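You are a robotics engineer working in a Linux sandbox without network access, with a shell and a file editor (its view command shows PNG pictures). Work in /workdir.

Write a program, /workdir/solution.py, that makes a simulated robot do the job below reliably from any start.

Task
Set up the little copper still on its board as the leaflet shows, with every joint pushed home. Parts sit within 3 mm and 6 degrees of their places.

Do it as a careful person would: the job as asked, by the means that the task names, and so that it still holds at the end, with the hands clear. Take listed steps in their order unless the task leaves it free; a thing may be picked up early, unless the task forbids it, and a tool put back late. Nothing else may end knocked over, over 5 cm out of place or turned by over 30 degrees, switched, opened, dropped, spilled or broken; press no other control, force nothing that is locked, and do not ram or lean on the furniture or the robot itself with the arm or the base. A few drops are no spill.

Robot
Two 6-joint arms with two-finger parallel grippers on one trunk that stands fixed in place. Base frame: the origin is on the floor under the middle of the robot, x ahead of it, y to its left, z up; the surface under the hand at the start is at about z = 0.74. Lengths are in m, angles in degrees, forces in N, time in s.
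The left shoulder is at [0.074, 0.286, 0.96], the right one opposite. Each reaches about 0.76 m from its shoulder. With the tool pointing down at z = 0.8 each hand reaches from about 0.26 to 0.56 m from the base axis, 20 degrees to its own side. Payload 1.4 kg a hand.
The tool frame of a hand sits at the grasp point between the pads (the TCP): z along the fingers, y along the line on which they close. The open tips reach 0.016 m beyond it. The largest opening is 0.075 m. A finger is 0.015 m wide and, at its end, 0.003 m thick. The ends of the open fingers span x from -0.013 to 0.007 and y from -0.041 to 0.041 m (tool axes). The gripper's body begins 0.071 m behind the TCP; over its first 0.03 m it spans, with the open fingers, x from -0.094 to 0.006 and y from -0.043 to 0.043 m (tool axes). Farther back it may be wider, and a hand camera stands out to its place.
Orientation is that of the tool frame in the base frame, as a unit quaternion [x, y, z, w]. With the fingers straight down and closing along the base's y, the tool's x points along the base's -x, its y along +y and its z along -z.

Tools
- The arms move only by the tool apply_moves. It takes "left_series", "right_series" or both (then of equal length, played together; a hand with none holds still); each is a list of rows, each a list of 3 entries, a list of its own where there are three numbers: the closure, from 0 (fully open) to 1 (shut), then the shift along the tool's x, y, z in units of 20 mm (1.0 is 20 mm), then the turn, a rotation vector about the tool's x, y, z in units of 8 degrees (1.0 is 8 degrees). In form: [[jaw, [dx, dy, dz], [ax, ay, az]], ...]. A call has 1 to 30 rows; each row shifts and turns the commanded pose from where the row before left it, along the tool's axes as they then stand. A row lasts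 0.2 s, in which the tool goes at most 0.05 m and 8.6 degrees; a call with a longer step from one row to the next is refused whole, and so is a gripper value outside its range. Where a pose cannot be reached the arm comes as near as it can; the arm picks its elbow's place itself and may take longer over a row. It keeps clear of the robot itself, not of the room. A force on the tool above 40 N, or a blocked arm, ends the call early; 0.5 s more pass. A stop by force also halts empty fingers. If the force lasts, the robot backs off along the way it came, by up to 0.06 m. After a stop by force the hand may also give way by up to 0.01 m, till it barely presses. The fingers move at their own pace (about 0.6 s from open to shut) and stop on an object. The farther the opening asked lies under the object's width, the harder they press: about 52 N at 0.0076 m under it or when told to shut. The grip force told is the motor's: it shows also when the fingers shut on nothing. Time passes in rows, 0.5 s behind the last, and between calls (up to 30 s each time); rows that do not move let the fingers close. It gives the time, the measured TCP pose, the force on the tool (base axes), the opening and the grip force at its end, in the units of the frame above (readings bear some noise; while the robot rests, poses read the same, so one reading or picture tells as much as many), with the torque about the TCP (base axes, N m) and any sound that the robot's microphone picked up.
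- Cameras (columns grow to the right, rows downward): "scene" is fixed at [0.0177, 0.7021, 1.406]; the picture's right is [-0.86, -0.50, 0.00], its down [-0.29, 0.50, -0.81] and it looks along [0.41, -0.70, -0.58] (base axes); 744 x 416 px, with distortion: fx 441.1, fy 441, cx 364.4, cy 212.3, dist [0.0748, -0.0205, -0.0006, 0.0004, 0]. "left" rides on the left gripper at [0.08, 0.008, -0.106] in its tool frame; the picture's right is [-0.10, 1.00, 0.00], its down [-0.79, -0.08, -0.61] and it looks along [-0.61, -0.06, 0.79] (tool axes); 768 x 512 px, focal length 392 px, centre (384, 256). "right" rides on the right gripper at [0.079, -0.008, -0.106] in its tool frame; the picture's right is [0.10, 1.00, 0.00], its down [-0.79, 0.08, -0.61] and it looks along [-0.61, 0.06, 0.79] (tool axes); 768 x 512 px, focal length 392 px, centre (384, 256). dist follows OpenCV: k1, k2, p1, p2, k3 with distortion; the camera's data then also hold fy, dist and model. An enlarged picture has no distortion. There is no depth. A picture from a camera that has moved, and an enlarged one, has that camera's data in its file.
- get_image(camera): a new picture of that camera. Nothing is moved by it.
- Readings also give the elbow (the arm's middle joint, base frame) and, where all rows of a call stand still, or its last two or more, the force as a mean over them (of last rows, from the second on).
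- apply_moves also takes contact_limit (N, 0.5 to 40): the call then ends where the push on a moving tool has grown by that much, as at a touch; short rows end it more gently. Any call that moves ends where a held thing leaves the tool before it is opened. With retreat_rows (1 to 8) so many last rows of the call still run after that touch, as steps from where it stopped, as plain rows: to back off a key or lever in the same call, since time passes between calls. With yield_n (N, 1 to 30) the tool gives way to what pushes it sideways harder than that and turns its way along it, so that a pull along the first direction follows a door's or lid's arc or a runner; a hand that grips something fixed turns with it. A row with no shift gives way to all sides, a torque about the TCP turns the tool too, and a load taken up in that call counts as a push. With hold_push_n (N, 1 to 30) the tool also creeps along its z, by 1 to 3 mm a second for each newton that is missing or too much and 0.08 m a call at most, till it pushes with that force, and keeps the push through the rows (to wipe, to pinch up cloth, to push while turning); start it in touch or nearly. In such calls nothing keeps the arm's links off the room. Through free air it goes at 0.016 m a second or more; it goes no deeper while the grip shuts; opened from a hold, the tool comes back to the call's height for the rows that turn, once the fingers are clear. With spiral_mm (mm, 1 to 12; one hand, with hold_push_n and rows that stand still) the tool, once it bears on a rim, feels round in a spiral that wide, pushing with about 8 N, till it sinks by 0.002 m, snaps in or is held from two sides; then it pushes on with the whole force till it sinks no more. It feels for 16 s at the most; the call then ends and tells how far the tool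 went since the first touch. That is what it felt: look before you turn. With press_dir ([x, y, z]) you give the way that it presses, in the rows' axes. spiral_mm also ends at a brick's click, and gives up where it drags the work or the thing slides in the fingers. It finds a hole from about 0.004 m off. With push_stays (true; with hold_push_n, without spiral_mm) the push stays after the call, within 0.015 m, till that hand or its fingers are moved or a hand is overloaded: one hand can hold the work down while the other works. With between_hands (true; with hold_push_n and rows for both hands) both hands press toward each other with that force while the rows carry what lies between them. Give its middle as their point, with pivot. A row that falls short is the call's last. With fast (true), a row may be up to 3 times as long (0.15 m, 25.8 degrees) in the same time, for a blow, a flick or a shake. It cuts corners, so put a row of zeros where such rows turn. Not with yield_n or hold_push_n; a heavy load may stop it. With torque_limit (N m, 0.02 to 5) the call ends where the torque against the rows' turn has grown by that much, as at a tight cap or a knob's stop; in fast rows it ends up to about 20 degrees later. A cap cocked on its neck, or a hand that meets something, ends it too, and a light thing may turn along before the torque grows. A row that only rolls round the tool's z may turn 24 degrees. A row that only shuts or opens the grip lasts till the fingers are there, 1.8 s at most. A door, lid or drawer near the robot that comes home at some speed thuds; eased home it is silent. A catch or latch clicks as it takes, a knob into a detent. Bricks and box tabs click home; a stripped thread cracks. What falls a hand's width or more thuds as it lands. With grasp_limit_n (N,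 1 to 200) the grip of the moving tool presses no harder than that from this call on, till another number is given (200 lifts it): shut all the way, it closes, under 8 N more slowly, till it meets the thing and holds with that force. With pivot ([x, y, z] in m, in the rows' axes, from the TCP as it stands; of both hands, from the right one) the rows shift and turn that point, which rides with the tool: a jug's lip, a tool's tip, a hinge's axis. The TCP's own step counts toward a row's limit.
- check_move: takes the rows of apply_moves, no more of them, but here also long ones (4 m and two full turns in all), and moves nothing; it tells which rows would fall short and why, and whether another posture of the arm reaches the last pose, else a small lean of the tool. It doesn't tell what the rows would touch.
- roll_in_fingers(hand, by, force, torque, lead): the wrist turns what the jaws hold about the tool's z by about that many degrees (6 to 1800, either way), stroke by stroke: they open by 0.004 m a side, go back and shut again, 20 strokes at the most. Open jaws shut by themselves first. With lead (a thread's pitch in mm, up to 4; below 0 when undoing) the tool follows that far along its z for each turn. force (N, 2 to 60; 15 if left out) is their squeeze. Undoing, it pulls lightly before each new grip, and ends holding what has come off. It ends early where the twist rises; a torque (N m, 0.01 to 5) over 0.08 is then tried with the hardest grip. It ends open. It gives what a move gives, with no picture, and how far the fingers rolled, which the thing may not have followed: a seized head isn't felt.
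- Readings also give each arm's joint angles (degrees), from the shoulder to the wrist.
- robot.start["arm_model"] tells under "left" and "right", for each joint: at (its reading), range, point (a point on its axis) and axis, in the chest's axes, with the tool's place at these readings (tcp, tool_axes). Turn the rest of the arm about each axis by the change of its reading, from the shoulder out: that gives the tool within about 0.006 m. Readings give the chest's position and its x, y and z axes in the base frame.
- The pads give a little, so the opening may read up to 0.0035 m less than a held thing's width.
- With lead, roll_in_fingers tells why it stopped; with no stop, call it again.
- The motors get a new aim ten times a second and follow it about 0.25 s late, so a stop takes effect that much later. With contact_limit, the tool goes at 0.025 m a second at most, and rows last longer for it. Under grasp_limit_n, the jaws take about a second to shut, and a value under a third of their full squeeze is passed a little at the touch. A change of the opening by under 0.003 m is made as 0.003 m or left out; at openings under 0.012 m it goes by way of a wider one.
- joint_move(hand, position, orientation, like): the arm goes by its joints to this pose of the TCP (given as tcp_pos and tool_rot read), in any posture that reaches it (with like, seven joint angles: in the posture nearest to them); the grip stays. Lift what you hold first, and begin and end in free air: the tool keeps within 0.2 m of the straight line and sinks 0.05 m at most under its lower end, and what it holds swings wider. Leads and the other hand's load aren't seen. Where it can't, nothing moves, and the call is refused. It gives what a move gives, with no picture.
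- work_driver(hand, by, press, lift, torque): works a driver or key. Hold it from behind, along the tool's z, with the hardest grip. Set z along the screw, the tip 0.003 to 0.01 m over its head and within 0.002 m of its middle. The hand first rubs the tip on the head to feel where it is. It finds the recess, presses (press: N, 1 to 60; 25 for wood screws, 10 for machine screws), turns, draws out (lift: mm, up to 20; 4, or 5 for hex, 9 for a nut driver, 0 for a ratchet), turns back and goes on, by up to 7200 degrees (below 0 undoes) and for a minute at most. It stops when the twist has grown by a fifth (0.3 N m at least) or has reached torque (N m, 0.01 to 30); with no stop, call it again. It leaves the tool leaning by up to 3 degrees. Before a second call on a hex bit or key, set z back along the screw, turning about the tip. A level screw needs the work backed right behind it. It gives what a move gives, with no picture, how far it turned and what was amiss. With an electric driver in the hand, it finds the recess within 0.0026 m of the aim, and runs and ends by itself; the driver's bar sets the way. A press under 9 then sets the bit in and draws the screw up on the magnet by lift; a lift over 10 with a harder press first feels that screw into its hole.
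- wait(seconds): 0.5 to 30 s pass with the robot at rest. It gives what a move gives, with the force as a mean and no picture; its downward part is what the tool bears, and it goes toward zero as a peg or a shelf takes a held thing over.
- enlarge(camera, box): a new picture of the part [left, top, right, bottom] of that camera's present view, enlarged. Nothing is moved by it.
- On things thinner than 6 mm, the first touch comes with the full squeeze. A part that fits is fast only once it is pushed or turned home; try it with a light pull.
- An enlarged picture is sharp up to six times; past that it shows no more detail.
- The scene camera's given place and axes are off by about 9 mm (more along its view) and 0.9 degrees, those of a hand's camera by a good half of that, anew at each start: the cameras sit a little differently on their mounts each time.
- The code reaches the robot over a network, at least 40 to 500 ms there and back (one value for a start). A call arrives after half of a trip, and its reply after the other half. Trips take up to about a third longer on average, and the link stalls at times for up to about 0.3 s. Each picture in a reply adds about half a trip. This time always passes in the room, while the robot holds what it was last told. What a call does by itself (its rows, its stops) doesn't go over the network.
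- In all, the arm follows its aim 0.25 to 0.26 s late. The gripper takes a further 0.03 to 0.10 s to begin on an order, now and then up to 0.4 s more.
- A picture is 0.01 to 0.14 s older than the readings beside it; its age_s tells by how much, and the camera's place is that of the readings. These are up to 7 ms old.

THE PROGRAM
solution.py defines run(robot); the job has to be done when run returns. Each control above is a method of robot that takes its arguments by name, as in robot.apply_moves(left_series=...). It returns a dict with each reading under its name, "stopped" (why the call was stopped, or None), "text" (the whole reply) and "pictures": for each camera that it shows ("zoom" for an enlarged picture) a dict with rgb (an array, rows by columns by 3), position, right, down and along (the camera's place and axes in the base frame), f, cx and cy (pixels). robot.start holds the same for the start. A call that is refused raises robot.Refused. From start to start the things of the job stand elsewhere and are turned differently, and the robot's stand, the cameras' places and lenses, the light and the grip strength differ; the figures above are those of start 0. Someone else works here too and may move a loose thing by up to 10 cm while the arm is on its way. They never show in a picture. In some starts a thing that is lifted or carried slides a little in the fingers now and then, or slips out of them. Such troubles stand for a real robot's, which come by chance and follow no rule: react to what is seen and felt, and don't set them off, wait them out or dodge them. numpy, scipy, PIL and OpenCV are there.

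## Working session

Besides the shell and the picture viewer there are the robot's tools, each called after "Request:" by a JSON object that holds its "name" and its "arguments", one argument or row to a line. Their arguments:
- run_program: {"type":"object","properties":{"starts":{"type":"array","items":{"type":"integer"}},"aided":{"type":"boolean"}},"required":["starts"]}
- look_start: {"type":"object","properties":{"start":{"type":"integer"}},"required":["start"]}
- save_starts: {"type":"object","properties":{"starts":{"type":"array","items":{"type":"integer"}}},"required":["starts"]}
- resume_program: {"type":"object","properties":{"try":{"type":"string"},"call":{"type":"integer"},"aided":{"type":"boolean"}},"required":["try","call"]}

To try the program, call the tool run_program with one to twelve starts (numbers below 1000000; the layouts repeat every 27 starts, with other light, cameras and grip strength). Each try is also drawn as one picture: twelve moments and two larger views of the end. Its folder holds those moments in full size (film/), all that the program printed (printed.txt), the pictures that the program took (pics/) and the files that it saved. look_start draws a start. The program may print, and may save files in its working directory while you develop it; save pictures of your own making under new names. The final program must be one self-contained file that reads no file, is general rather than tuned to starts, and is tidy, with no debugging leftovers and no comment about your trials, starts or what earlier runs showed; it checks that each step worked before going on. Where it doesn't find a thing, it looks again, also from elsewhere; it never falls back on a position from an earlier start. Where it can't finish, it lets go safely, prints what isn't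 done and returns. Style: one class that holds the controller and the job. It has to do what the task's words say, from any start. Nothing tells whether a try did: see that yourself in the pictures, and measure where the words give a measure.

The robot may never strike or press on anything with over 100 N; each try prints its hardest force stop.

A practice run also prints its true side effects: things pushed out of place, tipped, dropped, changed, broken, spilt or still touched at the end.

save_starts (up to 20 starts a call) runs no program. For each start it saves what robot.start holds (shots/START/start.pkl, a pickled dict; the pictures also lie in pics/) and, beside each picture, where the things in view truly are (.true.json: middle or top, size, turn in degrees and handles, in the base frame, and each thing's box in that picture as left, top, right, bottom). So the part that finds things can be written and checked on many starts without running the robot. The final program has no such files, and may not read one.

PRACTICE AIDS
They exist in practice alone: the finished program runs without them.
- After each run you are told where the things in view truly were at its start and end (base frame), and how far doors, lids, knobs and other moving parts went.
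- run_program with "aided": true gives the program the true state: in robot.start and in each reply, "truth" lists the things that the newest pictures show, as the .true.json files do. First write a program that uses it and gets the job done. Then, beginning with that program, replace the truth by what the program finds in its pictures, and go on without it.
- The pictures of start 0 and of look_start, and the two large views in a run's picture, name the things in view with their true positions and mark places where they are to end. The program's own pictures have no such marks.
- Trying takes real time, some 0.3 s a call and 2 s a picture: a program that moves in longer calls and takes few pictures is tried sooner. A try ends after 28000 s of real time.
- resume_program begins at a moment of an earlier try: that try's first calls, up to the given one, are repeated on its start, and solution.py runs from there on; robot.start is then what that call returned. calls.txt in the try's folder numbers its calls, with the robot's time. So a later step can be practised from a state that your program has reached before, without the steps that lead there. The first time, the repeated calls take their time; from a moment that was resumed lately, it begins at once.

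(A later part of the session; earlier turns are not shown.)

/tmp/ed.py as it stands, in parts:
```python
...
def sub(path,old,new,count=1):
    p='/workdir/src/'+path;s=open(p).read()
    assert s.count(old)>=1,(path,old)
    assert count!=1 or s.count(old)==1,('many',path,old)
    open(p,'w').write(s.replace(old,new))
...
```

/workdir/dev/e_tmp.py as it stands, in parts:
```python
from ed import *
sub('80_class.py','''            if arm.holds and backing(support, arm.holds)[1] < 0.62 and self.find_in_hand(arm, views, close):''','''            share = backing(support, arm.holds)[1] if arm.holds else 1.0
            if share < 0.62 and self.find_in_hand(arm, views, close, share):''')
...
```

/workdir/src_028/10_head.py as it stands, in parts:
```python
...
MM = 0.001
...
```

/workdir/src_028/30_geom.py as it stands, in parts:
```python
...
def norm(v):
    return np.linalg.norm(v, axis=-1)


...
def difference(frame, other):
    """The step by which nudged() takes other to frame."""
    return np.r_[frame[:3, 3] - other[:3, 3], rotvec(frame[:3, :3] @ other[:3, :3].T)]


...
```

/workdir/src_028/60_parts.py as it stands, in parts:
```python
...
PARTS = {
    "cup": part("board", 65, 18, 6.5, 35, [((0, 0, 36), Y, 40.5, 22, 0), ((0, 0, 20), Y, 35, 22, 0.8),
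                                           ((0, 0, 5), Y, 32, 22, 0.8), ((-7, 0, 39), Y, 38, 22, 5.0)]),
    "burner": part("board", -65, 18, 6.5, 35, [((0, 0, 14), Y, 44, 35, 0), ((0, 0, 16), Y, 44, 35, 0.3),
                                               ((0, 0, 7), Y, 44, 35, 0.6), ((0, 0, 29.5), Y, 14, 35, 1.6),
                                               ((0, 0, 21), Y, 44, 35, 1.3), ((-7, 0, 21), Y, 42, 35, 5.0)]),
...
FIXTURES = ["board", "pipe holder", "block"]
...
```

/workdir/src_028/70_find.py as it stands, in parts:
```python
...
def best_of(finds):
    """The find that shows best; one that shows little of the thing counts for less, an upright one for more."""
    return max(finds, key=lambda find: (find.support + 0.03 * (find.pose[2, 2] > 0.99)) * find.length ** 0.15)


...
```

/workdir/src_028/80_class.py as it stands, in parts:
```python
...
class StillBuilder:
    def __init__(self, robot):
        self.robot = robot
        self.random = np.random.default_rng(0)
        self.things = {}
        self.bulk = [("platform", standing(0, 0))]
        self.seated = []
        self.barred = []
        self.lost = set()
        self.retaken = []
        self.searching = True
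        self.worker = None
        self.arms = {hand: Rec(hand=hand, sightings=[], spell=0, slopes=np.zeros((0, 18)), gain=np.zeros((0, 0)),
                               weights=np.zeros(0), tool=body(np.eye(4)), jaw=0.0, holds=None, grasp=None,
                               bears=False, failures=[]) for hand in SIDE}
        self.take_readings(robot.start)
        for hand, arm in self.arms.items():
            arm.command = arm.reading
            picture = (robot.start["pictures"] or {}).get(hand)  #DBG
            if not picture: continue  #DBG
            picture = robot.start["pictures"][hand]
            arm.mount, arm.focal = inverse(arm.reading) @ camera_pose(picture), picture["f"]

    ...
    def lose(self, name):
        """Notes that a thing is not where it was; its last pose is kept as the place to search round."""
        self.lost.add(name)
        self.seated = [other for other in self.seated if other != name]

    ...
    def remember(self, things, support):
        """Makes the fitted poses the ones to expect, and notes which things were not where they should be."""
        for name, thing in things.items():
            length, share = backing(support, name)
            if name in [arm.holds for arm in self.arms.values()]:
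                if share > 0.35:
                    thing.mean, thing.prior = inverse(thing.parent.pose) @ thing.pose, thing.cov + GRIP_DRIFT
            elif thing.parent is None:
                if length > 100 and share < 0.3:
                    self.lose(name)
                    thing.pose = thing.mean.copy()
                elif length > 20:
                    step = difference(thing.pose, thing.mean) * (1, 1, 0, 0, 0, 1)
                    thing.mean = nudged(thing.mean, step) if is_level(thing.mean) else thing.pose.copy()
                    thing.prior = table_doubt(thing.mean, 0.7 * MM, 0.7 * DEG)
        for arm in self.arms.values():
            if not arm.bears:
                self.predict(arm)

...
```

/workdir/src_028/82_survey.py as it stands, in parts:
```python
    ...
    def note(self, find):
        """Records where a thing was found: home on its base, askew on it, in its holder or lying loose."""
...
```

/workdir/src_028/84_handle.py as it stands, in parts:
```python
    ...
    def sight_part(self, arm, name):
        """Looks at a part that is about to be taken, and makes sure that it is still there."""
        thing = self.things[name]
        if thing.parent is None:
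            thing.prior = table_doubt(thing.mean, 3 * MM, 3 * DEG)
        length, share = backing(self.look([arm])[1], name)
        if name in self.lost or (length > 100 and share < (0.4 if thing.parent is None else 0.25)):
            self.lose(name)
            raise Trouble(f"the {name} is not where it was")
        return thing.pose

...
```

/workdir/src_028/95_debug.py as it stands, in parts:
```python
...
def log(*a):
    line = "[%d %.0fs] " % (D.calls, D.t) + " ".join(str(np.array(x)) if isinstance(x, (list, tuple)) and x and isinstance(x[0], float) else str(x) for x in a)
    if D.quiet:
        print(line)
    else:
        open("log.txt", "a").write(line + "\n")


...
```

```bash
cd /workdir; sed -n 488,516p runs/028_start1027/log.txt | cut -c1-230; cat src/82_survey.py
```

```text
[721 1257s] plan thermometer right seat cost 0.73 grasp [ 0.   0.  18.5] w 30 pad [-3.  0.  9.] tilt 20 q [-27.  61.  59.  38.  92.   5.] -> [23.  6. 96. 56. 91.  5.] goal [ 0.38 -0.16  0.96] lean 0
[724 1276s] sag None [ 2.21  0.44  1.54  0.03 -0.12  0.43]
[727 1279s] look 89 ['right'] ther:322/0.55
[727 1279s]       right surprise [0.04 0.33 0.22] [ 0.02 -0.    0.  ] F [-2.9  2.1 -0.8] w 45.8
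[730 1283s] look 90 ['right'] ther:370/0.33
[730 1283s]       right surprise [-0.07  0.11  0.28] [-0.03 -0.02  0.  ] F [-2.5  1.3 -0.3] w 45.8
[730 1283s] TROUBLE advance the thermometer is not where it was
[734 1295s] sag None [ 0.57  0.71 -0.81  0.2   0.12  0.39]
[735 1295s] look 91 ['right'] 
[735 1295s]       right surprise [0. 0. 0.] [0. 0. 0.] F [-3.7  0.  -1.3] w 0.0
[737 1300s] sag None [-0.04  0.08  1.33 -0.11  0.14 -0.35]
[738 1300s] look 92 ['right'] pipe:116/0.99
[738 1300s]       right surprise [0.05 0.28 0.2 ] [ 0.08 -0.   -0.04] F [-0.8  1.7  0. ] w 0.0
[740 1305s] sag None [-1.74  0.32 -1.74  0.14  0.01  0.33]
[741 1305s] look 93 ['right'] pipe:300/0.97
[741 1305s]       right surprise [-0.07 -0.26 -0.14] [-0.    0.05 -0.02] F [ 0.8 -1.6  0.6] w 0.0
[741 1305s] on seat thermometer len 0 0.00@0.0 0.00@3.5 0.00@7.0 0.00@10.5 0.00@14.0 [0. 0. 0. 0. 0. 0.]
[741 1305s] finds 0.68(0) 0.66(2) 0.65(1) 0.64(1) 0.61(1) 0.61(1) 0.60(1) 0.54(0) 0.46(180) 0.40(36) 0.39(45) 0.37(47)
[743 1313s] sag None [ 0.9  -0.52  1.11 -0.03 -0.07 -0.12]
[745 1313s] look 94 ['right'] 
[745 1313s]       right surprise [0. 0. 0.] [0. 0. 0.] F [-2.7  0.9  1.1] w 0.0
[747 1319s] sag None [-0.33  0.2   1.39  0.11 -0.21 -0.23]
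[749 1319s] look 95 ['right'] 
[749 1319s]       right surprise [0. 0. 0.] [0. 0. 0.] F [-2.7  2.4 -0.6] w 0.0
[751 1324s] sag None [ 0.96 -0.6   0.   -0.08  0.16  0.29]
[753 1324s] look 96 ['right'] 
[753 1324s]       right surprise [0. 0. 0.] [0. 0. 0.] F [-4.2  2.2 -2.8] w 0.0
[753 1324s] examined thermometer 0.62/2650 picture 97 [ 540.97 -546.55  751.65] lean 0 [ 0.55 -0.54  0.75] 0
[753 1324s] finds 0.62(0) 0.62(0) 0.61(0) 0.61(0) 0.61(0) 0.51(2) 0.32(32) 0.30(48) 0.29(60) 0.28(34) 0.27(28) 0.20(24)

    # ------------------------------------------------------------ finding the things

    def calibrate_mount(self, arm):
        """Measures how the camera sits on the hand, from where the fingers show in its picture."""
        view = make_view(self.call("get_image", camera=arm.hand)["pictures"][arm.hand], None)
        view.hidden[int(0.77 * view.size[1]):] = 1
        fingers = {name: body(frame) for name, frame in hand_pieces(np.eye(4), arm.width)[:2]}
        doubt = spread(3.5 * MM, 0.4 * DEG) + np.outer(*[np.r_[6 * MM * arm.mount[:3, 2], 0, 0, 0]] * 2)
        fits = [(0.5, arm.mount)]
        for shift in np.mgrid[-6:7:4, -6:7:4, -18:19:6].reshape(3, -1).T * MM:
            view.carrier = body(arm.mount, doubt)
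            view.carrier.pose = arm.mount @ pose(position=shift)
            fits.append((backing(fit([view], fingers, (8, 6, 5, 4, 3, 2, 2, 1.5)))[1], view.carrier.pose))
        log("mount", arm.hand, max(f[0] for f in fits), difference(max(fits, key=lambda pair: pair[0])[1], arm.mount) * 1000)  #DBG
        arm.mount = max(fits, key=lambda pair: pair[0])[1]

    def survey_view(self, arm, x, y, z, heading, tilt):
        """Takes a view from a pose, given for the left hand. The view keeps its own carrier and readings."""
        side = SIDE[arm.hand]
        q, _ = backward(arm.hand, pose(tool_axes(side * heading * DEG, tilt * DEG), (x, side * y, z)))
        self.follow(arm, q)
        view = self.snap(arm)
        view.carrier = body(arm.tool.pose, arm.tool.prior)
        view.arm, view.q, view.reading = arm, arm.q, arm.reading
        return view

    def adjust(self, views, reaches):
        """Fits survey views and the things found so far, and learns the arms' errors from them."""
        for arm in self.arms.values():
            arm.sightings = [s for s in arm.sightings if s.spell >= 0]
        support = fit(views, self.things, reaches)
        for k, view in enumerate(views):
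            length, share = backing({key: v for key, v in support.items() if key[0] == k})
            view.good = length > 200 and share > 0.45
            if view.good:
                view.arm.sightings.append(sighting(view.q, -1, view.reading, view.carrier))
        for arm in self.arms.values():
            learn_faults(arm)
            self.predict(arm)
        for view in views:
            expected = nudged(view.reading, pose_error(view.arm, view.q))
            view.carrier.mean, view.carrier.prior = expected, 2 * pose_doubt(view.arm, view.q)
            if not view.good:
                view.carrier.pose = expected.copy()
        return support

    def survey(self):
        """Looks over the whole table with both hands' cameras."""
        views = []
        for arm in self.arms.values():
            self.park(self.other(arm))
            self.calibrate_mount(arm)
            self.open_to(arm, 0.0, grasp_limit_n=10)
            views += [self.survey_view(arm, *place) for place in SURVEY]
        return views

    def find_board(self, views):
        """Finds the board while the cameras' poses are still in doubt, and corrects them by it."""
        low, best = np.array([0.12, -0.6]), Rec(support=0.0)
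        for _, frame in likely_places(table_share(views, low, (160, 300), []), low, "board", np.eye(4), 4):
            trial = Rec(views=[altered(view, carrier=body(view.carrier.pose, view.carrier.prior)) for view in views],
                        board=on_table(frame, 0.02, 8 * DEG))
            showing = [view for view in trial.views if self.shown_share(view, "board", frame) > 0.4]
            for view in showing:
                aim(view, {"board": trial.board}, 50, 4)
            if showing:
                trial.support = backing(fit(showing, {"board": trial.board}, (12, 10, 8, 6, 4, 3, 2, 1.5)))[1]
                best = max(best, trial, key=lambda t: t.support)
        if best.support < 0.4:
            raise Trouble("the board is not to be seen")
        self.things["board"] = best.board
        for view, fitted in zip(views, best.views):
            view.carrier.pose = fitted.carrier.pose
        self.adjust(views, (3, 2, 1.5))

    def accept(self, finds, least):
        """Takes over, the best first, the finds that show well enough and lie where nothing else does."""
        log("finds", " ".join("%s %.2f(%.0f)" % (f.name[:5], f.support, lean_of(f.pose) / DEG) for f in sorted(finds, key=lambda find: -find.support)[:16]))  #DBG
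        for find in sorted(finds, key=lambda find: -find.support):
            others = [(name, thing.pose) for name, thing in self.known().items()]
            if find.support > least and find.name not in self.known() and not overlaps(find.name, find.pose, others) \
                    and not any(encloses(*other, middle_of(find.name, find.pose)) for other in others):
                self.put_on_record(find.name, on_table(find.pose, 5 * MM, 4 * DEG))

    def put_on_record(self, name, thing):
        """Notes a thing's new place; the parts that sit on it have gone along."""
        old, self.things[name] = self.things.get(name), thing
        self.lost.discard(name)
        for other, child in list(self.things.items()):
            if old is not None and child.parent is old:
                self.put_on_record(other, body(thing.pose @ child.mean, child.prior, thing))

    def in_holder(self, views):
        """The best find of the neck in its holder, which may have been seen the wrong way round."""
        places = self.things["pipe holder"].pose @ pose(rot(2, (0, np.pi))) @ NECK_IN_HOLDER
        return best_of(try_place(views, "neck", place, {}) for place in places)

    def put_in_holder(self):
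        holder = self.things["pipe holder"]
        self.put_on_record("neck", body(holder.pose @ NECK_IN_HOLDER, spread(0.4 * MM, 0.4 * DEG), holder))

    def find_things(self, views):
        """Finds the things in the survey's views; each round corrects the cameras and seeks the doubtful anew."""
        self.find_board(views)
        for least, sure in ((0.33, 0.5), (0.36, 0.45), (0.36, 0.35)):
            wanted = [(name, np.eye(4)) for name in [*PARTS, *FIXTURES] if name not in [*self.things, "neck"]]
            self.accept(search(views, wanted, self.things), least)
            if "pipe holder" in self.things and "neck" not in self.things:
                holder = self.in_holder(views).pose @ inverse(NECK_IN_HOLDER)
                self.things["pipe holder"] = on_table(holder, 5 * MM, 4 * DEG)
                self.put_in_holder()
            for view in views:
                if not view.good:
                    aim(view, self.things, 12, 2)
            support = self.adjust(views, (6, 4, 3, 2, 1.5))
            log("shares", " ".join("%s %.0f/%.2f" % (n[:5], *backing(support, n)) for n in self.things))  #DBG
            self.things = {name: thing for name, thing in self.things.items()
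                           if name == "board" or all(np.greater(backing(support, name), (300, sure)))}
        self.remember(self.things, support)
        self.find_bulk(views)
        self.searching = False
        dbg_survey(self, views)  #DBG

    def find_bulk(self, views):
        """Finds the edge of the arms' platform, and the leaflet and the bottles from where they hide the table."""
        frames, shifts = standing(0, 0, np.arange(-4, 4.1, 0.5) * DEG), np.outer(np.arange(-20, 21, 2) * MM, X)
        platform = hunt(views, "platform", frames, np.tile(shifts, (len(frames), 1, 1)), 1)[0]
        log("platform", platform[:2, 3] * 1000, yaw_of(platform) / DEG)  #DBG
        low, others = np.array([0.5, -0.8]), [(name, thing.pose) for name, thing in self.things.items()]
        self.bulk, share = [("platform", platform)], table_share(views, low, (125, 400), others)
        for name, sought, levels in (("leaflet", "leaflet", 1), ("bottles", "bottle", 3)):
            for score, frame in likely_places(share[:levels], low, sought, np.eye(4), 5):
                if score > 0.2 and frame[0, 3] > 0.62 and not overlaps(sought, frame, self.obstacles(), 0.02):
                    self.bulk.append((name, frame))
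                    log("bulk", name, "%.2f" % score, frame[:2, 3], round(yaw_of(frame) / DEG))  #DBG
                    break

    # ------------------------------------------------------------ finding a thing again

    def shown_spots(self, view, spots):
        """Which of the spots on the table a view shows."""
        hidden = view.hidden.copy()
        for name, frame, *_ in view.screens + [(name, thing.pose) for name, thing in self.known(["board"]).items()]:
            cover(view, hidden, apply(frame, shape_of(name).coarse))
        pixels, depth = project(view, spots)
        return in_picture(altered(view, hidden=hidden), pixels, depth) * np.minimum(0.35 / abs(depth), 1)

    def new_views(self, point, ranges, worth, views, focus=None):
        """Looks at a point from a side that the views so far lack. Gives a wide view, and a close one of the focus."""
        arm = min(self.arms.values(),
                  key=lambda arm: bearing(arm.hand, point)[1] - 0.08 * (arm is self.worker) + bool(arm.holds))
        eyes = np.reshape([lens_of(view)[:3, 3] for view in views], (-1, 3))
        self.park(self.other(arm))
        self.open_to(arm, 0.0, grasp_limit_n=10)
        tool = self.vantage(arm, point, (25, 75), ranges,
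                            lambda view: 4 * worth(view) + 12 * norm(eyes - lens_of(view)[:3, 3]).min(initial=0.15))
        if tool is None:
            return []
        self.travel(arm, tool)
        return [altered(view, carrier=body(arm.tool.pose), slack=arm.tool.cov + spread(0.3 * MM, 0.08 * DEG))
                for view in self.look([arm], focus)[0]]

    def refind(self, name):
        """Finds a thing that is lost or missing; meanwhile the hands keep high, since it may lie anywhere."""
        self.searching = True
        try:
            for arm in self.arms.values():
                self.rise(arm)
            finds = [find for find in self.look_round(name) if find.support > 0.4]
        finally:
            self.searching = False
        if not finds:
            raise Trouble(NOT_SEEN.format(name))
        self.note(best_of(finds))
        log("REFOUND", name, self.things[name].pose[:3, 3] * 1000, "lean %.0f" % (lean_of(self.things[name].pose) / DEG), dbg_truth(self, name))  #DBG

    def look_round(self, name):
        """Looks for a thing round its last place first, then farther and farther off. Gives the finds examined."""
        spots = np.array([(x, y, TABLE_Z + 0.01) for x in np.arange(0.17, 0.8, 0.03)
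                          for y in np.arange(-0.66, 0.67, 0.03)])
        hope, views, examined = np.full(len(spots), 0.015), [], []
        if name in self.things:
            hope += np.exp(-np.square(norm((spots - self.things[name].pose[:3, 3])[:, :2]) / 0.11))
        for count in range(1, 17):
            point = spots[(np.exp(-np.square(norm(spots[:, None] - spots) / 0.08)) @ hope).argmax()]
            new = self.new_views(point, (0.26, 0.5),
                                 lambda view: self.shown_spots(view, spots) @ hope / hope.sum(), views)
            hope *= 1 - 0.55 * (self.shown_spots(new[0], spots) if new else norm(spots - point) < 0.1)
            views += new
            if len(views) > 2 and (count < 6 or count % 2 == 0):
                tried = [(find.name, find.pose) for find in examined]
                finds = [find for find in self.seek(name, views, count < 6)
                         if not overlaps(name, find.pose, tried, 2 * MM)]
                examined += [self.examine(best_of(finds))] if finds else []
                if examined and examined[-1].support > 0.52:
                    break
        return examined

    def beside(self, name):
        """The known things, but for those that a thing carries and takes along."""
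        return self.known({"board": self.seated, "pipe holder": ["neck"]}.get(name, ()))

    def likely(self, finds, known):
        """The finds that show fairly well and lie on their seats or where nothing else does."""
        others = [(name, thing.pose) for name, thing in known.items() if name != "pipe holder"]
        log("finds", " ".join("%.2f(%.0f)" % (f.support, lean_of(f.pose) / DEG) for f in sorted(finds, key=lambda find: -find.support)[:12]))  #DBG
        return [find for find in finds if find.support > 0.3 and height_of(find.name, find.pose) > -6 * MM
                and (norm(self.off_seat(find)[:3]) < 5 * MM or not overlaps(find.name, find.pose, others))]

    def seek(self, name, views, thorough):
        """Tries a thing in its old place, on its seat and all over the table; if thorough, also on things near by."""
        known = self.beside(name)
        finds = search(views, [(name, rest) for rest in resting_poses(name)], known)
        if name in PARTS and finds:
            finds += hunt_fallen(views, name, middle_of(name, best_of(finds).pose), 0.016, known)
        if name in self.things:
            finds.append(try_place(views, name, self.things[name].pose, known, LOOSE_DOUBT if name in PARTS else None))
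        if name == "neck" and "pipe holder" in known:
            finds.append(self.in_holder(views))
        if self.has_base(name):
            finds.append(self.on_seat(name, views))
        if thorough and name in PARTS and name in self.things and max(find.support for find in finds) < 0.6:
            finds += hunt_fallen(views, name, middle_of(name, self.things[name].pose), 0.072, known)
        return self.likely(finds, known)

    def examine(self, find):
        """Looks closely at a find from three sides. Gives what fits best there."""
        name, views, middle = find.name, [], middle_of(find.name, find.pose)
        points = middle + (shape_of(name).radius + 0.01) * BALL
        for _ in range(3):
            views += self.new_views(middle, (0.22, 0.42),
                                    lambda view: self.shown_share(view, name, find.pose), views, points)
        known = self.beside(name)
        wide = [view for view in views if view.f < 1.2 * self.arms["left"].focal]
        finds = [try_place(wide, name, find.pose, known, find.doubt)]
        if name in PARTS:
            finds += hunt_fallen(wide, name, middle, 0.02, known)
        finds = [try_place(views, name, other.pose, known, other.doubt, 6) for other in finds]
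        dbg_examined(self, views, best_of(finds))  #DBG
        return best_of(self.likely(finds, known) or [altered(find, support=0.0)])

    def has_base(self, name):
        return name in PARTS and set(bases_of(name)) <= {"board", *self.seated}

    def off_seat(self, find):
        """The step from a part's seat to where it was found; a long one if the seat is not there yet."""
        return difference(find.pose, self.aligned(find.name, find.pose)) if self.has_base(find.name) else np.ones(6)

    def note(self, find):
        """Records where a thing was found: home on its base, askew on it, in its holder or lying loose."""
        name, frame, off, holder = find.name, find.pose, self.off_seat(find), self.known().get("pipe holder")
        if norm(off[:2]) < 0.02 and -5 * MM < off[2] < PARTS[name].over:
            doubt = spread(0.5 * MM, 0.3 * DEG) if is_home(off) else SEAT_DOUBT
            self.put_on_record(name, body(frame, doubt, self.things[PARTS[name].base]))
            self.seated += [name] * (is_home(off) and name not in self.seated)
        elif name == "neck" and holder and is_home(difference(frame, holder.pose @ NECK_IN_HOLDER) / 2.5):
            self.put_in_holder()
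        else:
            self.put_on_record(name, on_table(levelled(name, frame), 3 * MM, 3 * DEG))
```

```bash
cd /workdir/dev && python3 - <<'EOF'
from ed import *
sub('80_class.py', """        self.retaken = []
""", """        self.retaken = []
        self.clarity = dict.fromkeys(["board", *PARTS, *FIXTURES], 1.0)
""")
sub('80_class.py', "if length > 100 and share < 0.3:\n                    self.lose(name)", "if length > 100 and share < 0.3 * self.clarity[name]:\n                    self.lose(name)")
sub('84_handle.py', "(length > 100 and share < (0.4 if thing.parent is None else 0.25)):", "(length > 100 and share < (0.4 * self.clarity[name] if thing.parent is None else 0.25)):")
sub('82_survey.py', '''        """Finds a thing that is lost or missing; meanwhile the hands keep high, since it may lie anywhere."""
''', '''        """Finds a thing that is lost or missing; meanwhile the hands keep high, since it may lie anywhere.

        If it has not moved at all, it only shows faintly, and less is asked of its edges from then on.
        """
''')
sub('82_survey.py', """        self.note(best_of(finds))
        log("REFOUND\"""", """        old, find = self.things.get(name), best_of(finds)
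        if old and old.parent is None and norm(difference(old.pose, find.pose)[:3]) < 8 * MM:
            self.clarity[name] *= 0.7
        self.note(find)
        log("REFOUND\"""")
EOF
cat ed.py; grep -n "FIXTURES" ../src/*.py | head -3; cd ..; python3 dev/build.py runs/028_start1027/state_thermometer.pkl; cat dev/build.py; head -30 runs/028_start1027/calls.txt | cut -c1-100 | head -5
```

```text
import sys
def sub(path,old,new,count=1):
    p='/workdir/src/'+path;s=open(p).read()
    assert s.count(old)>=1,(path,old)
    assert count!=1 or s.count(old)==1,('many',path,old)
    open(p,'w').write(s.replace(old,new))
def between(path,a,b,new):
    p='/workdir/src/'+path;s=open(p).read()
    i=s.index(a);j=s.index(b,i+1) if b else len(s)
    open(p,'w').write(s[:i]+new+s[j:])
../src/60_parts.py:43:FIXTURES = ["board", "pipe holder", "block"]
../src/80_class.py:19:        self.clarity = dict.fromkeys(["board", *PARTS, *FIXTURES], 1.0)
../src/82_survey.py:107:            wanted = [(name, np.eye(4)) for name in [*PARTS, *FIXTURES] if name not in [*self.things, "neck"]]
import glob,sys,re
def source(debug=True,extra=None,upto='99'):
    out=''
    for f in sorted(glob.glob('/workdir/src/*.py')):
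        if f.split('/')[-1][:2]<=upto: out+=open(f).read()
    if not debug:
        out=re.sub(r'(?ms)^[ ]*#DBG<\n.*?#DBG>\n','',out)
        out=''.join(l for l in out.splitlines(True) if not l.rstrip().endswith('#DBG'))
    if extra: out+='\n'+open(extra).read()
    return out
def load(upto='99',extra=None):
    import importlib.util
    import os
    p=f'/tmp/sol_{os.getpid()}.py';open(p,'w').write(source(True,extra,upto))
    sp=importlib.util.spec_from_file_location('sol',p);m=importlib.util.module_from_spec(sp);sp.loader.exec_module(m);return m
if __name__=='__main__':
    a=sys.argv[1:]
    text=source('final' not in a,next((x for x in a if x.endswith('.py')),None))
    for x in a:
        if x.endswith('.pkl'):
            import base64,zlib
            text+='\nRESUME=%r\n'%base64.b64encode(zlib.compress(open(x,'rb').read()))
    open('/workdir/solution.py','w').write(text)
1 3.8 s apply_moves
2 4.1 s get_image
3 12.3 s apply_moves
4 14.8 s apply_moves
5 15.2 s get_image
```

```bash
cd /workdir/dev && python3 - <<'EOF'
from ed import *
sub('80_class.py', '["board", *PARTS, *FIXTURES], 1.0', '[*PARTS, *FIXTURES], 1.0')
EOF
cd ..; python3 dev/build.py runs/028_start1027/state_thermometer.pkl; python3 dev/lint.py | tail -5
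```

```text
unused def __init__
unread attrs {None}
dbg []
2543 lines; >130: 0 >120: 0 max 120
```

Request:
{"name": "resume_program", "arguments": {
  "try": "028_start1027",
  "call": 721,
  "aided": true
}}

```text
start 1027: the program ran to its end; ended at 1462 s after 114 calls; force stops 0; side effects: none; picture: runs/029_start1027/film.png
truly, at the start (base frame, m): still board middle [0.342, -0.17, 0.754], turned -160.0 degrees; spirit burner middle [0.31, 0.025, 0.758], turned -140.0 degrees; iron furnace middle [0.397, 0.144, 0.766], turned 142.0 degrees; copper boiler middle [0.56, 0.101, 0.778], turned 169.0 degrees; herb sieve middle [0.43, 0.359, 0.756], turned -110.0 degrees; copper dome middle [0.263, 0.286, 0.77], turned 156.0 degrees; tasting cup middle [0.509, -0.457, 0.761], turned -114.0 degrees; tub stand middle [0.369, -0.571, 0.772], turned -7.0 degrees; cooling tub middle [0.561, -0.038, 0.778], turned 158.0 degrees; copper worm middle [0.555, -0.186, 0.781], turned 70.0 degrees; swan neck middle [0.335, -0.386, 0.782], turned 169.0 degrees; thermometer middle [0.548, -0.539, 0.752], turned -169.0 degrees; pipe holder middle [0.336, -0.386, 0.759], turned 169.0 degrees; thermometer holder middle [0.33, -0.475, 0.749], turned -90.0 degrees
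truly, at the end (base frame, m): still board middle [0.342, -0.17, 0.754], turned -160.0 degrees; spirit burner middle [0.403, -0.148, 0.775], turned -165.0 degrees; iron furnace middle [0.403, -0.148, 0.784], turned 123.0 degrees; copper boiler middle [0.404, -0.149, 0.838], turned 137.0 degrees; copper dome middle [0.403, -0.149, 0.898], turned 107.0 degrees; tasting cup middle [0.282, -0.192, 0.779], turned -72.0 degrees; tub stand middle [0.281, -0.193, 0.79], turned 21.0 degrees; cooling tub middle [0.28, -0.193, 0.852], turned 159.0 degrees; copper worm middle [0.28, -0.193, 0.867], turned 83.0 degrees; swan neck middle [0.341, -0.171, 0.932], turned -160.0 degrees; thermometer middle [0.383, -0.156, 0.968], turned -119.0 degrees; thermometer holder middle [0.33, -0.475, 0.749], turned -90.0 degrees; pipe holder middle [0.336, -0.386, 0.759], turned 169.0 degrees
The still is set up.
advance the thermometer is not where it was
```

```bash
cd /workdir; python3 dev/build.py; cp -r src src_030; cat dev/sum.sh
```

```text
#!/bin/bash
# sum.sh run [width]: troubles and notable events of all starts of a run
for d in /workdir/runs/$1_*; do echo "== $(basename $d) $(tail -1 $d/log.txt | cut -c1-60)"
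grep -E "TROUBLE|REFOUND|Traceback|Error|passed its limit|blocked|out of reach|heard| plan \w+ \w+ (hand|table)" $d/log.txt | sed -E 's/ +/ /g; s/\[ /[/g; s/call apply_moves//; s/stopped: stopped in //; s/ grasp \[.*goal/ goal/; s/out of reach, approached as far as the arm can//' | cut -c1-${2:-150} | head -${3:-14}; done
```

Request:
{"name": "run_program", "arguments": {
  "starts": [2029,2030,2031,2032,2033,2034,2035,2036,2037,2038],
  "aided": true
}}

```text
start 2029: the program ran to its end; ended at 1077 s after 759 calls; force stops 0; side effects: none; picture: runs/030_start2029/film.png
truly, at the start (base frame, m): still board middle [0.417, -0.097, 0.754], turned 95.0 degrees; spirit burner middle [0.552, -0.015, 0.758], turned 89.0 degrees; iron furnace middle [0.478, 0.136, 0.766], turned -73.0 degrees; copper boiler middle [0.474, 0.293, 0.778], turned 70.0 degrees; herb sieve middle [0.403, 0.448, 0.756], turned -143.0 degrees; copper dome middle [0.333, 0.236, 0.77], turned -33.0 degrees; tasting cup middle [0.509, -0.297, 0.761], turned -126.0 degrees; tub stand middle [0.633, -0.308, 0.772], turned -19.0 degrees; cooling tub middle [0.459, -0.573, 0.778], turned 141.0 degrees; copper worm middle [0.349, -0.28, 0.781], turned -165.0 degrees; swan neck middle [0.513, -0.412, 0.782], turned -168.0 degrees; thermometer middle [0.276, -0.44, 0.752], turned 66.0 degrees; thermometer holder middle [0.38, -0.475, 0.749], turned -90.0 degrees; pipe holder middle [0.514, -0.412, 0.759], turned -168.0 degrees
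truly, at the end (base frame, m): still board middle [0.417, -0.097, 0.754], turned 95.0 degrees; spirit burner middle [0.423, -0.161, 0.775], turned 85.0 degrees; iron furnace middle [0.423, -0.162, 0.784], turned -108.0 degrees; copper boiler middle [0.424, -0.162, 0.838], turned 15.0 degrees; copper dome middle [0.424, -0.162, 0.898], turned -89.0 degrees; tasting cup middle [0.412, -0.032, 0.779], turned -85.0 degrees; tub stand middle [0.412, -0.032, 0.79], turned 95.0 degrees; cooling tub middle [0.412, -0.032, 0.852], turned -150.0 degrees; copper worm middle [0.412, -0.032, 0.867], turned -129.0 degrees; swan neck middle [0.418, -0.096, 0.932], turned 95.0 degrees; thermometer middle [0.421, -0.14, 0.968], turned 149.0 degrees; thermometer holder middle [0.38, -0.475, 0.749], turned -90.0 degrees
The still is set up.

start 2030: the program ran to its end; ended at 1169 s after 732 calls; force stops 0; side effects: none; picture: runs/030_start2030/film.png
truly, at the start (base frame, m): still board middle [0.43, -0.038, 0.754], turned -75.0 degrees; spirit burner middle [0.216, -0.014, 0.758], turned -88.0 degrees; iron furnace middle [0.297, 0.289, 0.766], turned 166.0 degrees; copper boiler middle [0.417, 0.506, 0.778], turned -78.0 degrees; herb sieve middle [0.399, 0.179, 0.756], turned 20.0 degrees; copper dome middle [0.435, 0.329, 0.77], turned 55.0 degrees; tasting cup middle [0.374, -0.519, 0.761], turned 75.0 degrees; tub stand middle [0.238, -0.297, 0.772], turned -97.0 degrees; cooling tub middle [0.404, -0.244, 0.778], turned 101.0 degrees; copper worm middle [0.292, -0.488, 0.781], turned 160.0 degrees; swan neck middle [0.44, -0.373, 0.782], turned 162.0 degrees; thermometer middle [0.205, -0.197, 0.752], turned 62.0 degrees; thermometer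 holder middle [0.28, -0.425, 0.749], turned -90.0 degrees; pipe holder middle [0.441, -0.373, 0.759], turned 162.0 degrees; leaflet middle [0.698, 0.11, 0.873], turned -96.0 degrees
truly, at the end (base frame, m): still board middle [0.43, -0.038, 0.754], turned -75.0 degrees; spirit burner middle [0.413, 0.025, 0.775], turned -13.0 degrees; iron furnace middle [0.414, 0.025, 0.784], turned 132.0 degrees; copper boiler middle [0.414, 0.025, 0.838], turned -148.0 degrees; copper dome middle [0.414, 0.025, 0.898], turned 11.0 degrees; tasting cup middle [0.448, -0.1, 0.779], turned 140.0 degrees; tub stand middle [0.447, -0.1, 0.79], turned -75.0 degrees; cooling tub middle [0.447, -0.1, 0.852], turned 120.0 degrees; copper worm middle [0.446, -0.101, 0.867], turned -138.0 degrees; swan neck middle [0.43, -0.039, 0.932], turned -75.0 degrees; thermometer middle [0.418, 0.003, 0.968], turned 176.0 degrees; thermometer holder middle [0.28, -0.425, 0.749], turned -90.0 degrees; pipe holder middle [0.441, -0.373, 0.759], turned 162.0 degrees
The still is set up.

start 2031: the program ran to its end; ended at 1351 s after 888 calls; force stops 0; side effects: none; picture: runs/030_start2031/film.png
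truly, at the start (base frame, m): still board middle [0.397, 0.16, 0.754], turned -172.0 degrees; spirit burner middle [0.512, 0.47, 0.758], turned 137.0 degrees; iron furnace middle [0.337, 0.345, 0.766], turned 0.0 degrees; copper boiler middle [0.533, 0.335, 0.778], turned -81.0 degrees; herb sieve middle [0.61, 0.517, 0.756], turned 75.0 degrees; copper dome middle [0.483, 0.586, 0.77], turned -57.0 degrees; tasting cup middle [0.507, -0.361, 0.761], turned -134.0 degrees; tub stand middle [0.613, 0.069, 0.772], turned -50.0 degrees; cooling tub middle [0.551, -0.059, 0.778], turned -87.0 degrees; copper worm middle [0.322, -0.175, 0.781], turned -55.0 degrees; swan neck middle [0.494, -0.182, 0.782], turned 175.0 degrees; thermometer middle [0.741, -0.068, 0.752], turned -163.0 degrees; thermometer holder middle [0.38, -0.275, 0.749], turned -90.0 degrees; pipe holder middle [0.494, -0.182, 0.759], turned 175.0 degrees
truly, at the end (base frame, m): still board middle [0.397, 0.16, 0.754], turned -172.0 degrees; spirit burner middle [0.462, 0.169, 0.775], turned 95.0 degrees; iron furnace middle [0.461, 0.17, 0.784], turned -30.0 degrees; copper boiler middle [0.462, 0.169, 0.838], turned -105.0 degrees; copper dome middle [0.462, 0.169, 0.898], turned -119.0 degrees; tasting cup middle [0.333, 0.152, 0.779], turned -72.0 degrees; tub stand middle [0.333, 0.152, 0.79], turned 9.0 degrees; cooling tub middle [0.333, 0.151, 0.852], turned -55.0 degrees; copper worm middle [0.333, 0.152, 0.867], turned -19.0 degrees; swan neck middle [0.397, 0.161, 0.932], turned -172.0 degrees; thermometer middle [0.44, 0.167, 0.968], turned -109.0 degrees
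The still is set up.
advance the boiler is not where it was; advance the thermometer has slid in the fingers

start 2032: the program ran to its end; ended at 1061 s after 736 calls; force stops 0; side effects: none; picture: runs/030_start2032/film.png
truly, at the start (base frame, m): still board middle [0.344, -0.04, 0.754], turned -95.0 degrees; spirit burner middle [0.532, -0.019, 0.758], turned -44.0 degrees; iron furnace middle [0.499, -0.156, 0.766], turned 71.0 degrees; copper boiler middle [0.364, 0.19, 0.778], turned -6.0 degrees; herb sieve middle [0.217, 0.4, 0.756], turned -89.0 degrees; copper dome middle [0.554, 0.168, 0.77], turned -17.0 degrees; tasting cup middle [0.34, -0.572, 0.761], turned -62.0 degrees; tub stand middle [0.289, -0.254, 0.772], turned 71.0 degrees; cooling tub middle [0.494, -0.285, 0.778], turned 17.0 degrees; copper worm middle [0.443, -0.461, 0.781], turned -127.0 degrees; swan neck middle [0.291, -0.382, 0.782], turned 170.0 degrees; thermometer middle [0.194, -0.479, 0.752], turned 96.0 degrees; pipe holder middle [0.291, -0.382, 0.759], turned 170.0 degrees; thermometer holder middle [0.28, -0.475, 0.749], turned -90.0 degrees
truly, at the end (base frame, m): still board middle [0.344, -0.04, 0.754], turned -95.0 degrees; spirit burner middle [0.35, 0.024, 0.775], turned -25.0 degrees; iron furnace middle [0.35, 0.024, 0.784], turned 100.0 degrees; copper boiler middle [0.35, 0.025, 0.838], turned -33.0 degrees; copper dome middle [0.349, 0.025, 0.898], turned -47.0 degrees; tasting cup middle [0.34, -0.105, 0.779], turned 19.0 degrees; tub stand middle [0.339, -0.105, 0.79], turned 85.0 degrees; cooling tub middle [0.339, -0.105, 0.852], turned 44.0 degrees; copper worm middle [0.339, -0.105, 0.867], turned -71.0 degrees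; swan neck middle [0.344, -0.04, 0.932], turned -94.0 degrees; thermometer middle [0.347, 0.003, 0.968], turned 75.0 degrees; thermometer holder middle [0.28, -0.475, 0.749], turned -90.0 degrees; pipe holder middle [0.291, -0.382, 0.759], turned 170.0 degrees
The still is set up.
advance the cup is not where it was

start 2033: the program ran to its end; ended at 1557 s after 774 calls; force stops 0; side effects: none; picture: runs/030_start2033/film.png
truly, at the start (base frame, m): still board middle [0.336, 0.055, 0.754], turned 167.0 degrees; spirit burner middle [0.299, 0.493, 0.758], turned -52.0 degrees; iron furnace middle [0.325, 0.289, 0.766], turned -62.0 degrees; copper boiler middle [0.609, 0.305, 0.778], turned -140.0 degrees; herb sieve middle [0.458, 0.413, 0.756], turned -49.0 degrees; copper dome middle [0.536, -0.072, 0.77], turned 170.0 degrees; tasting cup middle [0.367, -0.439, 0.761], turned 99.0 degrees; tub stand middle [0.231, -0.207, 0.772], turned 172.0 degrees; cooling tub middle [0.643, -0.366, 0.778], turned -109.0 degrees; copper worm middle [0.188, -0.391, 0.781], turned -82.0 degrees; swan neck middle [0.462, -0.27, 0.782], turned -161.0 degrees; thermometer middle [0.362, -0.095, 0.752], turned -104.0 degrees; pipe holder middle [0.462, -0.27, 0.759], turned -161.0 degrees; thermometer holder middle [0.28, -0.425, 0.749], turned -90.0 degrees; leaflet middle [0.715, -0.047, 0.873], turned -88.0 degrees; white cachaca bottle middle [0.745, -0.52, 0.877], turned -90.0 degrees
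truly, at the end (base frame, m): still board middle [0.336, 0.055, 0.754], turned 167.0 degrees; spirit burner middle [0.399, 0.04, 0.775], turned -126.0 degrees; iron furnace middle [0.399, 0.039, 0.784], turned -103.0 degrees; copper boiler middle [0.399, 0.04, 0.838], turned -175.0 degrees; copper dome middle [0.4, 0.039, 0.898], turned -176.0 degrees; tasting cup middle [0.273, 0.069, 0.779], turned 180.0 degrees; tub stand middle [0.273, 0.07, 0.79], turned 167.0 degrees; cooling tub middle [0.273, 0.069, 0.852], turned -47.0 degrees; copper worm middle [0.273, 0.069, 0.867], turned 112.0 degrees; swan neck middle [0.336, 0.054, 0.932], turned 167.0 degrees; thermometer middle [0.378, 0.044, 0.968], turned -92.0 degrees; thermometer holder middle [0.28, -0.425, 0.749], turned -90.0 degrees
The still is set up.
advance the thermometer has slid in the fingers

start 2034: the program ran to its end; ended at 1219 s after 865 calls; force stops 0; side effects: none; picture: runs/030_start2034/film.png
truly, at the start (base frame, m): still board middle [0.471, 0.024, 0.754], turned 93.0 degrees; spirit burner middle [0.374, 0.258, 0.758], turned -58.0 degrees; iron furnace middle [0.293, 0.142, 0.766], turned 149.0 degrees; copper boiler middle [0.57, 0.45, 0.778], turned 121.0 degrees; herb sieve middle [0.383, 0.46, 0.756], turned 177.0 degrees; copper dome middle [0.417, 0.354, 0.77], turned 118.0 degrees; tasting cup middle [0.469, -0.523, 0.761], turned -150.0 degrees; tub stand middle [0.274, -0.535, 0.772], turned 79.0 degrees; cooling tub middle [0.53, -0.214, 0.778], turned -118.0 degrees; copper worm middle [0.487, -0.342, 0.781], turned 115.0 degrees; swan neck middle [0.311, -0.329, 0.782], turned 152.0 degrees; thermometer middle [0.397, -0.446, 0.752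], turned -57.0 degrees; pipe holder middle [0.311, -0.329, 0.759], turned 152.0 degrees; thermometer holder middle [0.33, -0.425, 0.749], turned -90.0 degrees; leaflet middle [0.721, 0.048, 0.873], turned -87.0 degrees
truly, at the end (base frame, m): still board middle [0.471, 0.024, 0.754], turned 93.0 degrees; spirit burner middle [0.473, -0.041, 0.775], turned -93.0 degrees; iron furnace middle [0.474, -0.041, 0.784], turned 120.0 degrees; copper boiler middle [0.474, -0.041, 0.838], turned 62.0 degrees; copper dome middle [0.474, -0.04, 0.898], turned 52.0 degrees; tasting cup middle [0.467, 0.089, 0.779], turned -73.0 degrees; tub stand middle [0.468, 0.09, 0.79], turned -87.0 degrees; cooling tub middle [0.467, 0.089, 0.852], turned -92.0 degrees; copper worm middle [0.467, 0.089, 0.867], turned 169.0 degrees; swan neck middle [0.47, 0.025, 0.932], turned 93.0 degrees; thermometer middle [0.472, -0.019, 0.968], turned 1.0 degrees
The still is set up.
advance the dome slipped out of the left hand

start 2035: the program ran to its end; ended at 1155 s after 755 calls; force stops 0; side effects: none; picture: runs/030_start2035/film.png
truly, at the start (base frame, m): still board middle [0.337, -0.113, 0.754], turned 72.0 degrees; spirit burner middle [0.499, 0.052, 0.758], turned 32.0 degrees; iron furnace middle [0.422, 0.186, 0.766], turned 155.0 degrees; copper boiler middle [0.621, 0.184, 0.778], turned -83.0 degrees; herb sieve middle [0.286, 0.177, 0.756], turned -112.0 degrees; copper dome middle [0.554, 0.293, 0.77], turned 89.0 degrees; tasting cup middle [0.552, -0.387, 0.761], turned -164.0 degrees; tub stand middle [0.61, -0.609, 0.772], turned -66.0 degrees; cooling tub middle [0.505, -0.21, 0.778], turned -166.0 degrees; copper worm middle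 [0.225, -0.468, 0.781], turned 101.0 degrees; swan neck middle [0.321, -0.343, 0.782], turned -150.0 degrees; thermometer middle [0.395, -0.583, 0.752], turned 86.0 degrees; pipe holder middle [0.322, -0.343, 0.759], turned -150.0 degrees; thermometer holder middle [0.33, -0.525, 0.749], turned -90.0 degrees
truly, at the end (base frame, m): still board middle [0.338, -0.113, 0.754], turned 72.0 degrees; spirit burner middle [0.317, -0.175, 0.775], turned 1.0 degrees; iron furnace middle [0.318, -0.174, 0.784], turned 118.0 degrees; copper boiler middle [0.316, -0.174, 0.838], turned -130.0 degrees; copper dome middle [0.317, -0.174, 0.898], turned 44.0 degrees; tasting cup middle [0.359, -0.051, 0.779], turned -116.0 degrees; tub stand middle [0.358, -0.051, 0.79], turned 72.0 degrees; cooling tub middle [0.358, -0.052, 0.852], turned -139.0 degrees; copper worm middle [0.358, -0.052, 0.867], turned -172.0 degrees; swan neck middle [0.338, -0.113, 0.932], turned 71.0 degrees; thermometer middle [0.324, -0.154, 0.968], turned 155.0 degrees; thermometer holder middle [0.33, -0.525, 0.749], turned -90.0 degrees; pipe holder middle [0.322, -0.343, 0.759], turned -150.0 degrees
The still is set up.

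start 2036: the program ran to its end; ended at 1147 s after 776 calls; force stops 0; side effects: none; picture: runs/030_start2036/film.png
truly, at the start (base frame, m): still board middle [0.361, -0.036, 0.754], turned 83.0 degrees; spirit burner middle [0.379, 0.149, 0.758], turned -17.0 degrees; iron furnace middle [0.455, 0.377, 0.766], turned -164.0 degrees; copper boiler middle [0.569, 0.137, 0.778], turned -93.0 degrees; herb sieve middle [0.519, 0.251, 0.756], turned 22.0 degrees; copper dome middle [0.534, -0.116, 0.77], turned 38.0 degrees; tasting cup middle [0.532, -0.529, 0.761], turned 60.0 degrees; tub stand middle [0.278, -0.251, 0.772], turned -17.0 degrees; cooling tub middle [0.505, -0.236, 0.778], turned 164.0 degrees; copper worm middle [0.613, -0.571, 0.781], turned -44.0 degrees; swan neck middle [0.495, -0.405, 0.782], turned -169.0 degrees; thermometer middle [0.265, -0.333, 0.752], turned 25.0 degrees; thermometer holder middle [0.33, -0.525, 0.749], turned -90.0 degrees; pipe holder middle [0.495, -0.405, 0.759], turned -169.0 degrees
truly, at the end (base frame, m): still board middle [0.361, -0.036, 0.754], turned 83.0 degrees; iron furnace middle [0.352, -0.101, 0.784], turned 134.0 degrees; copper boiler middle [0.353, -0.101, 0.838], turned -131.0 degrees; copper dome middle [0.353, -0.101, 0.898], turned 55.0 degrees; tasting cup middle [0.37, 0.028, 0.779], turned 131.0 degrees; tub stand middle [0.369, 0.028, 0.79], turned 82.0 degrees; cooling tub middle [0.369, 0.028, 0.852], turned -157.0 degrees; copper worm middle [0.369, 0.027, 0.867], turned 35.0 degrees; swan neck middle [0.361, -0.036, 0.932], turned 82.0 degrees; thermometer middle [0.355, -0.079, 0.968], turned 51.0 degrees; thermometer holder middle [0.33, -0.525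, 0.749], turned -90.0 degrees
The still is set up.
advance no free way for the left hand

start 2037: the program ran to its end; ended at 1234 s after 822 calls; force stops 0; side effects: none; picture: runs/030_start2037/film.png
truly, at the start (base frame, m): still board middle [0.518, -0.049, 0.754], turned 1.0 degrees; spirit burner middle [0.74, 0.385, 0.758], turned 133.0 degrees; iron furnace middle [0.31, 0.161, 0.766], turned -163.0 degrees; copper boiler middle [0.565, 0.295, 0.778], turned -63.0 degrees; herb sieve middle [0.437, 0.134, 0.756], turned 174.0 degrees; copper dome middle [0.371, 0.355, 0.77], turned -118.0 degrees; tasting cup middle [0.476, -0.353, 0.761], turned -79.0 degrees; tub stand middle [0.664, -0.237, 0.772], turned 159.0 degrees; cooling tub middle [0.536, 0.09, 0.778], turned -146.0 degrees; copper worm middle [0.305, -0.305, 0.781], turned -102.0 degrees; swan neck middle [0.473, -0.276, 0.782], turned -172.0 degrees; thermometer middle [0.318, -0.02, 0.752], turned 177.0 degrees; thermometer holder middle [0.38, -0.375, 0.749], turned -90.0 degrees; pipe holder middle [0.473, -0.275, 0.759], turned -172.0 degrees
truly, at the end (base frame, m): still board middle [0.518, -0.049, 0.754], turned 1.0 degrees; spirit burner middle [0.454, -0.05, 0.775], turned 85.0 degrees; iron furnace middle [0.453, -0.05, 0.784], turned 170.0 degrees; copper boiler middle [0.454, -0.051, 0.838], turned -97.0 degrees; copper dome middle [0.453, -0.05, 0.898], turned -170.0 degrees; tasting cup middle [0.584, -0.048, 0.779], turned -43.0 degrees; tub stand middle [0.583, -0.048, 0.79], turned -179.0 degrees; cooling tub middle [0.583, -0.049, 0.852], turned -158.0 degrees; copper worm middle [0.583, -0.049, 0.867], turned -70.0 degrees; swan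 neck middle [0.519, -0.049, 0.932], turned 1.0 degrees; thermometer middle [0.476, -0.049, 0.968], turned 158.0 degrees; thermometer holder middle [0.38, -0.375, 0.749], turned -90.0 degrees
The still is set up.

start 2038: the program ran to its end; ended at 1112 s after 793 calls; force stops 0; side effects: none; picture: runs/030_start2038/film.png
truly, at the start (base frame, m): still board middle [0.411, 0.003, 0.754], turned -152.0 degrees; spirit burner middle [0.348, 0.193, 0.758], turned 35.0 degrees; iron furnace middle [0.335, 0.308, 0.766], turned -8.0 degrees; copper boiler middle [0.544, 0.224, 0.778], turned -97.0 degrees; herb sieve middle [0.502, 0.527, 0.756], turned 55.0 degrees; copper dome middle [0.518, 0.362, 0.77], turned 37.0 degrees; tasting cup middle [0.65, -0.312, 0.761], turned -7.0 degrees; tub stand middle [0.545, -0.183, 0.772], turned 13.0 degrees; cooling tub middle [0.452, -0.493, 0.778], turned 159.0 degrees; copper worm middle [0.304, -0.213, 0.781], turned -50.0 degrees; swan neck middle [0.449, -0.279, 0.782], turned -171.0 degrees; thermometer middle [0.391, -0.164, 0.752], turned 116.0 degrees; pipe holder middle [0.45, -0.279, 0.759], turned -171.0 degrees; thermometer holder middle [0.38, -0.375, 0.749], turned -90.0 degrees
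truly, at the end (base frame, m): still board middle [0.411, 0.003, 0.754], turned -152.0 degrees; spirit burner middle [0.469, 0.033, 0.775], turned 27.0 degrees; iron furnace middle [0.468, 0.033, 0.784], turned -37.0 degrees; copper boiler middle [0.468, 0.034, 0.838], turned -115.0 degrees; copper dome middle [0.468, 0.034, 0.898], turned -2.0 degrees; tasting cup middle [0.354, -0.029, 0.779], turned 36.0 degrees; tub stand middle [0.354, -0.028, 0.79], turned 29.0 degrees; cooling tub middle [0.355, -0.028, 0.852], turned -142.0 degrees; copper worm middle [0.355, -0.028, 0.867], turned -31.0 degrees; swan neck middle [0.411, 0.003, 0.932], turned -151.0 degrees; thermometer middle [0.45, 0.024, 0.968], turned 131.0 degrees; thermometer holder middle [0.38, -0.375, 0.749], turned -90.0 degrees
The still is set up.
```

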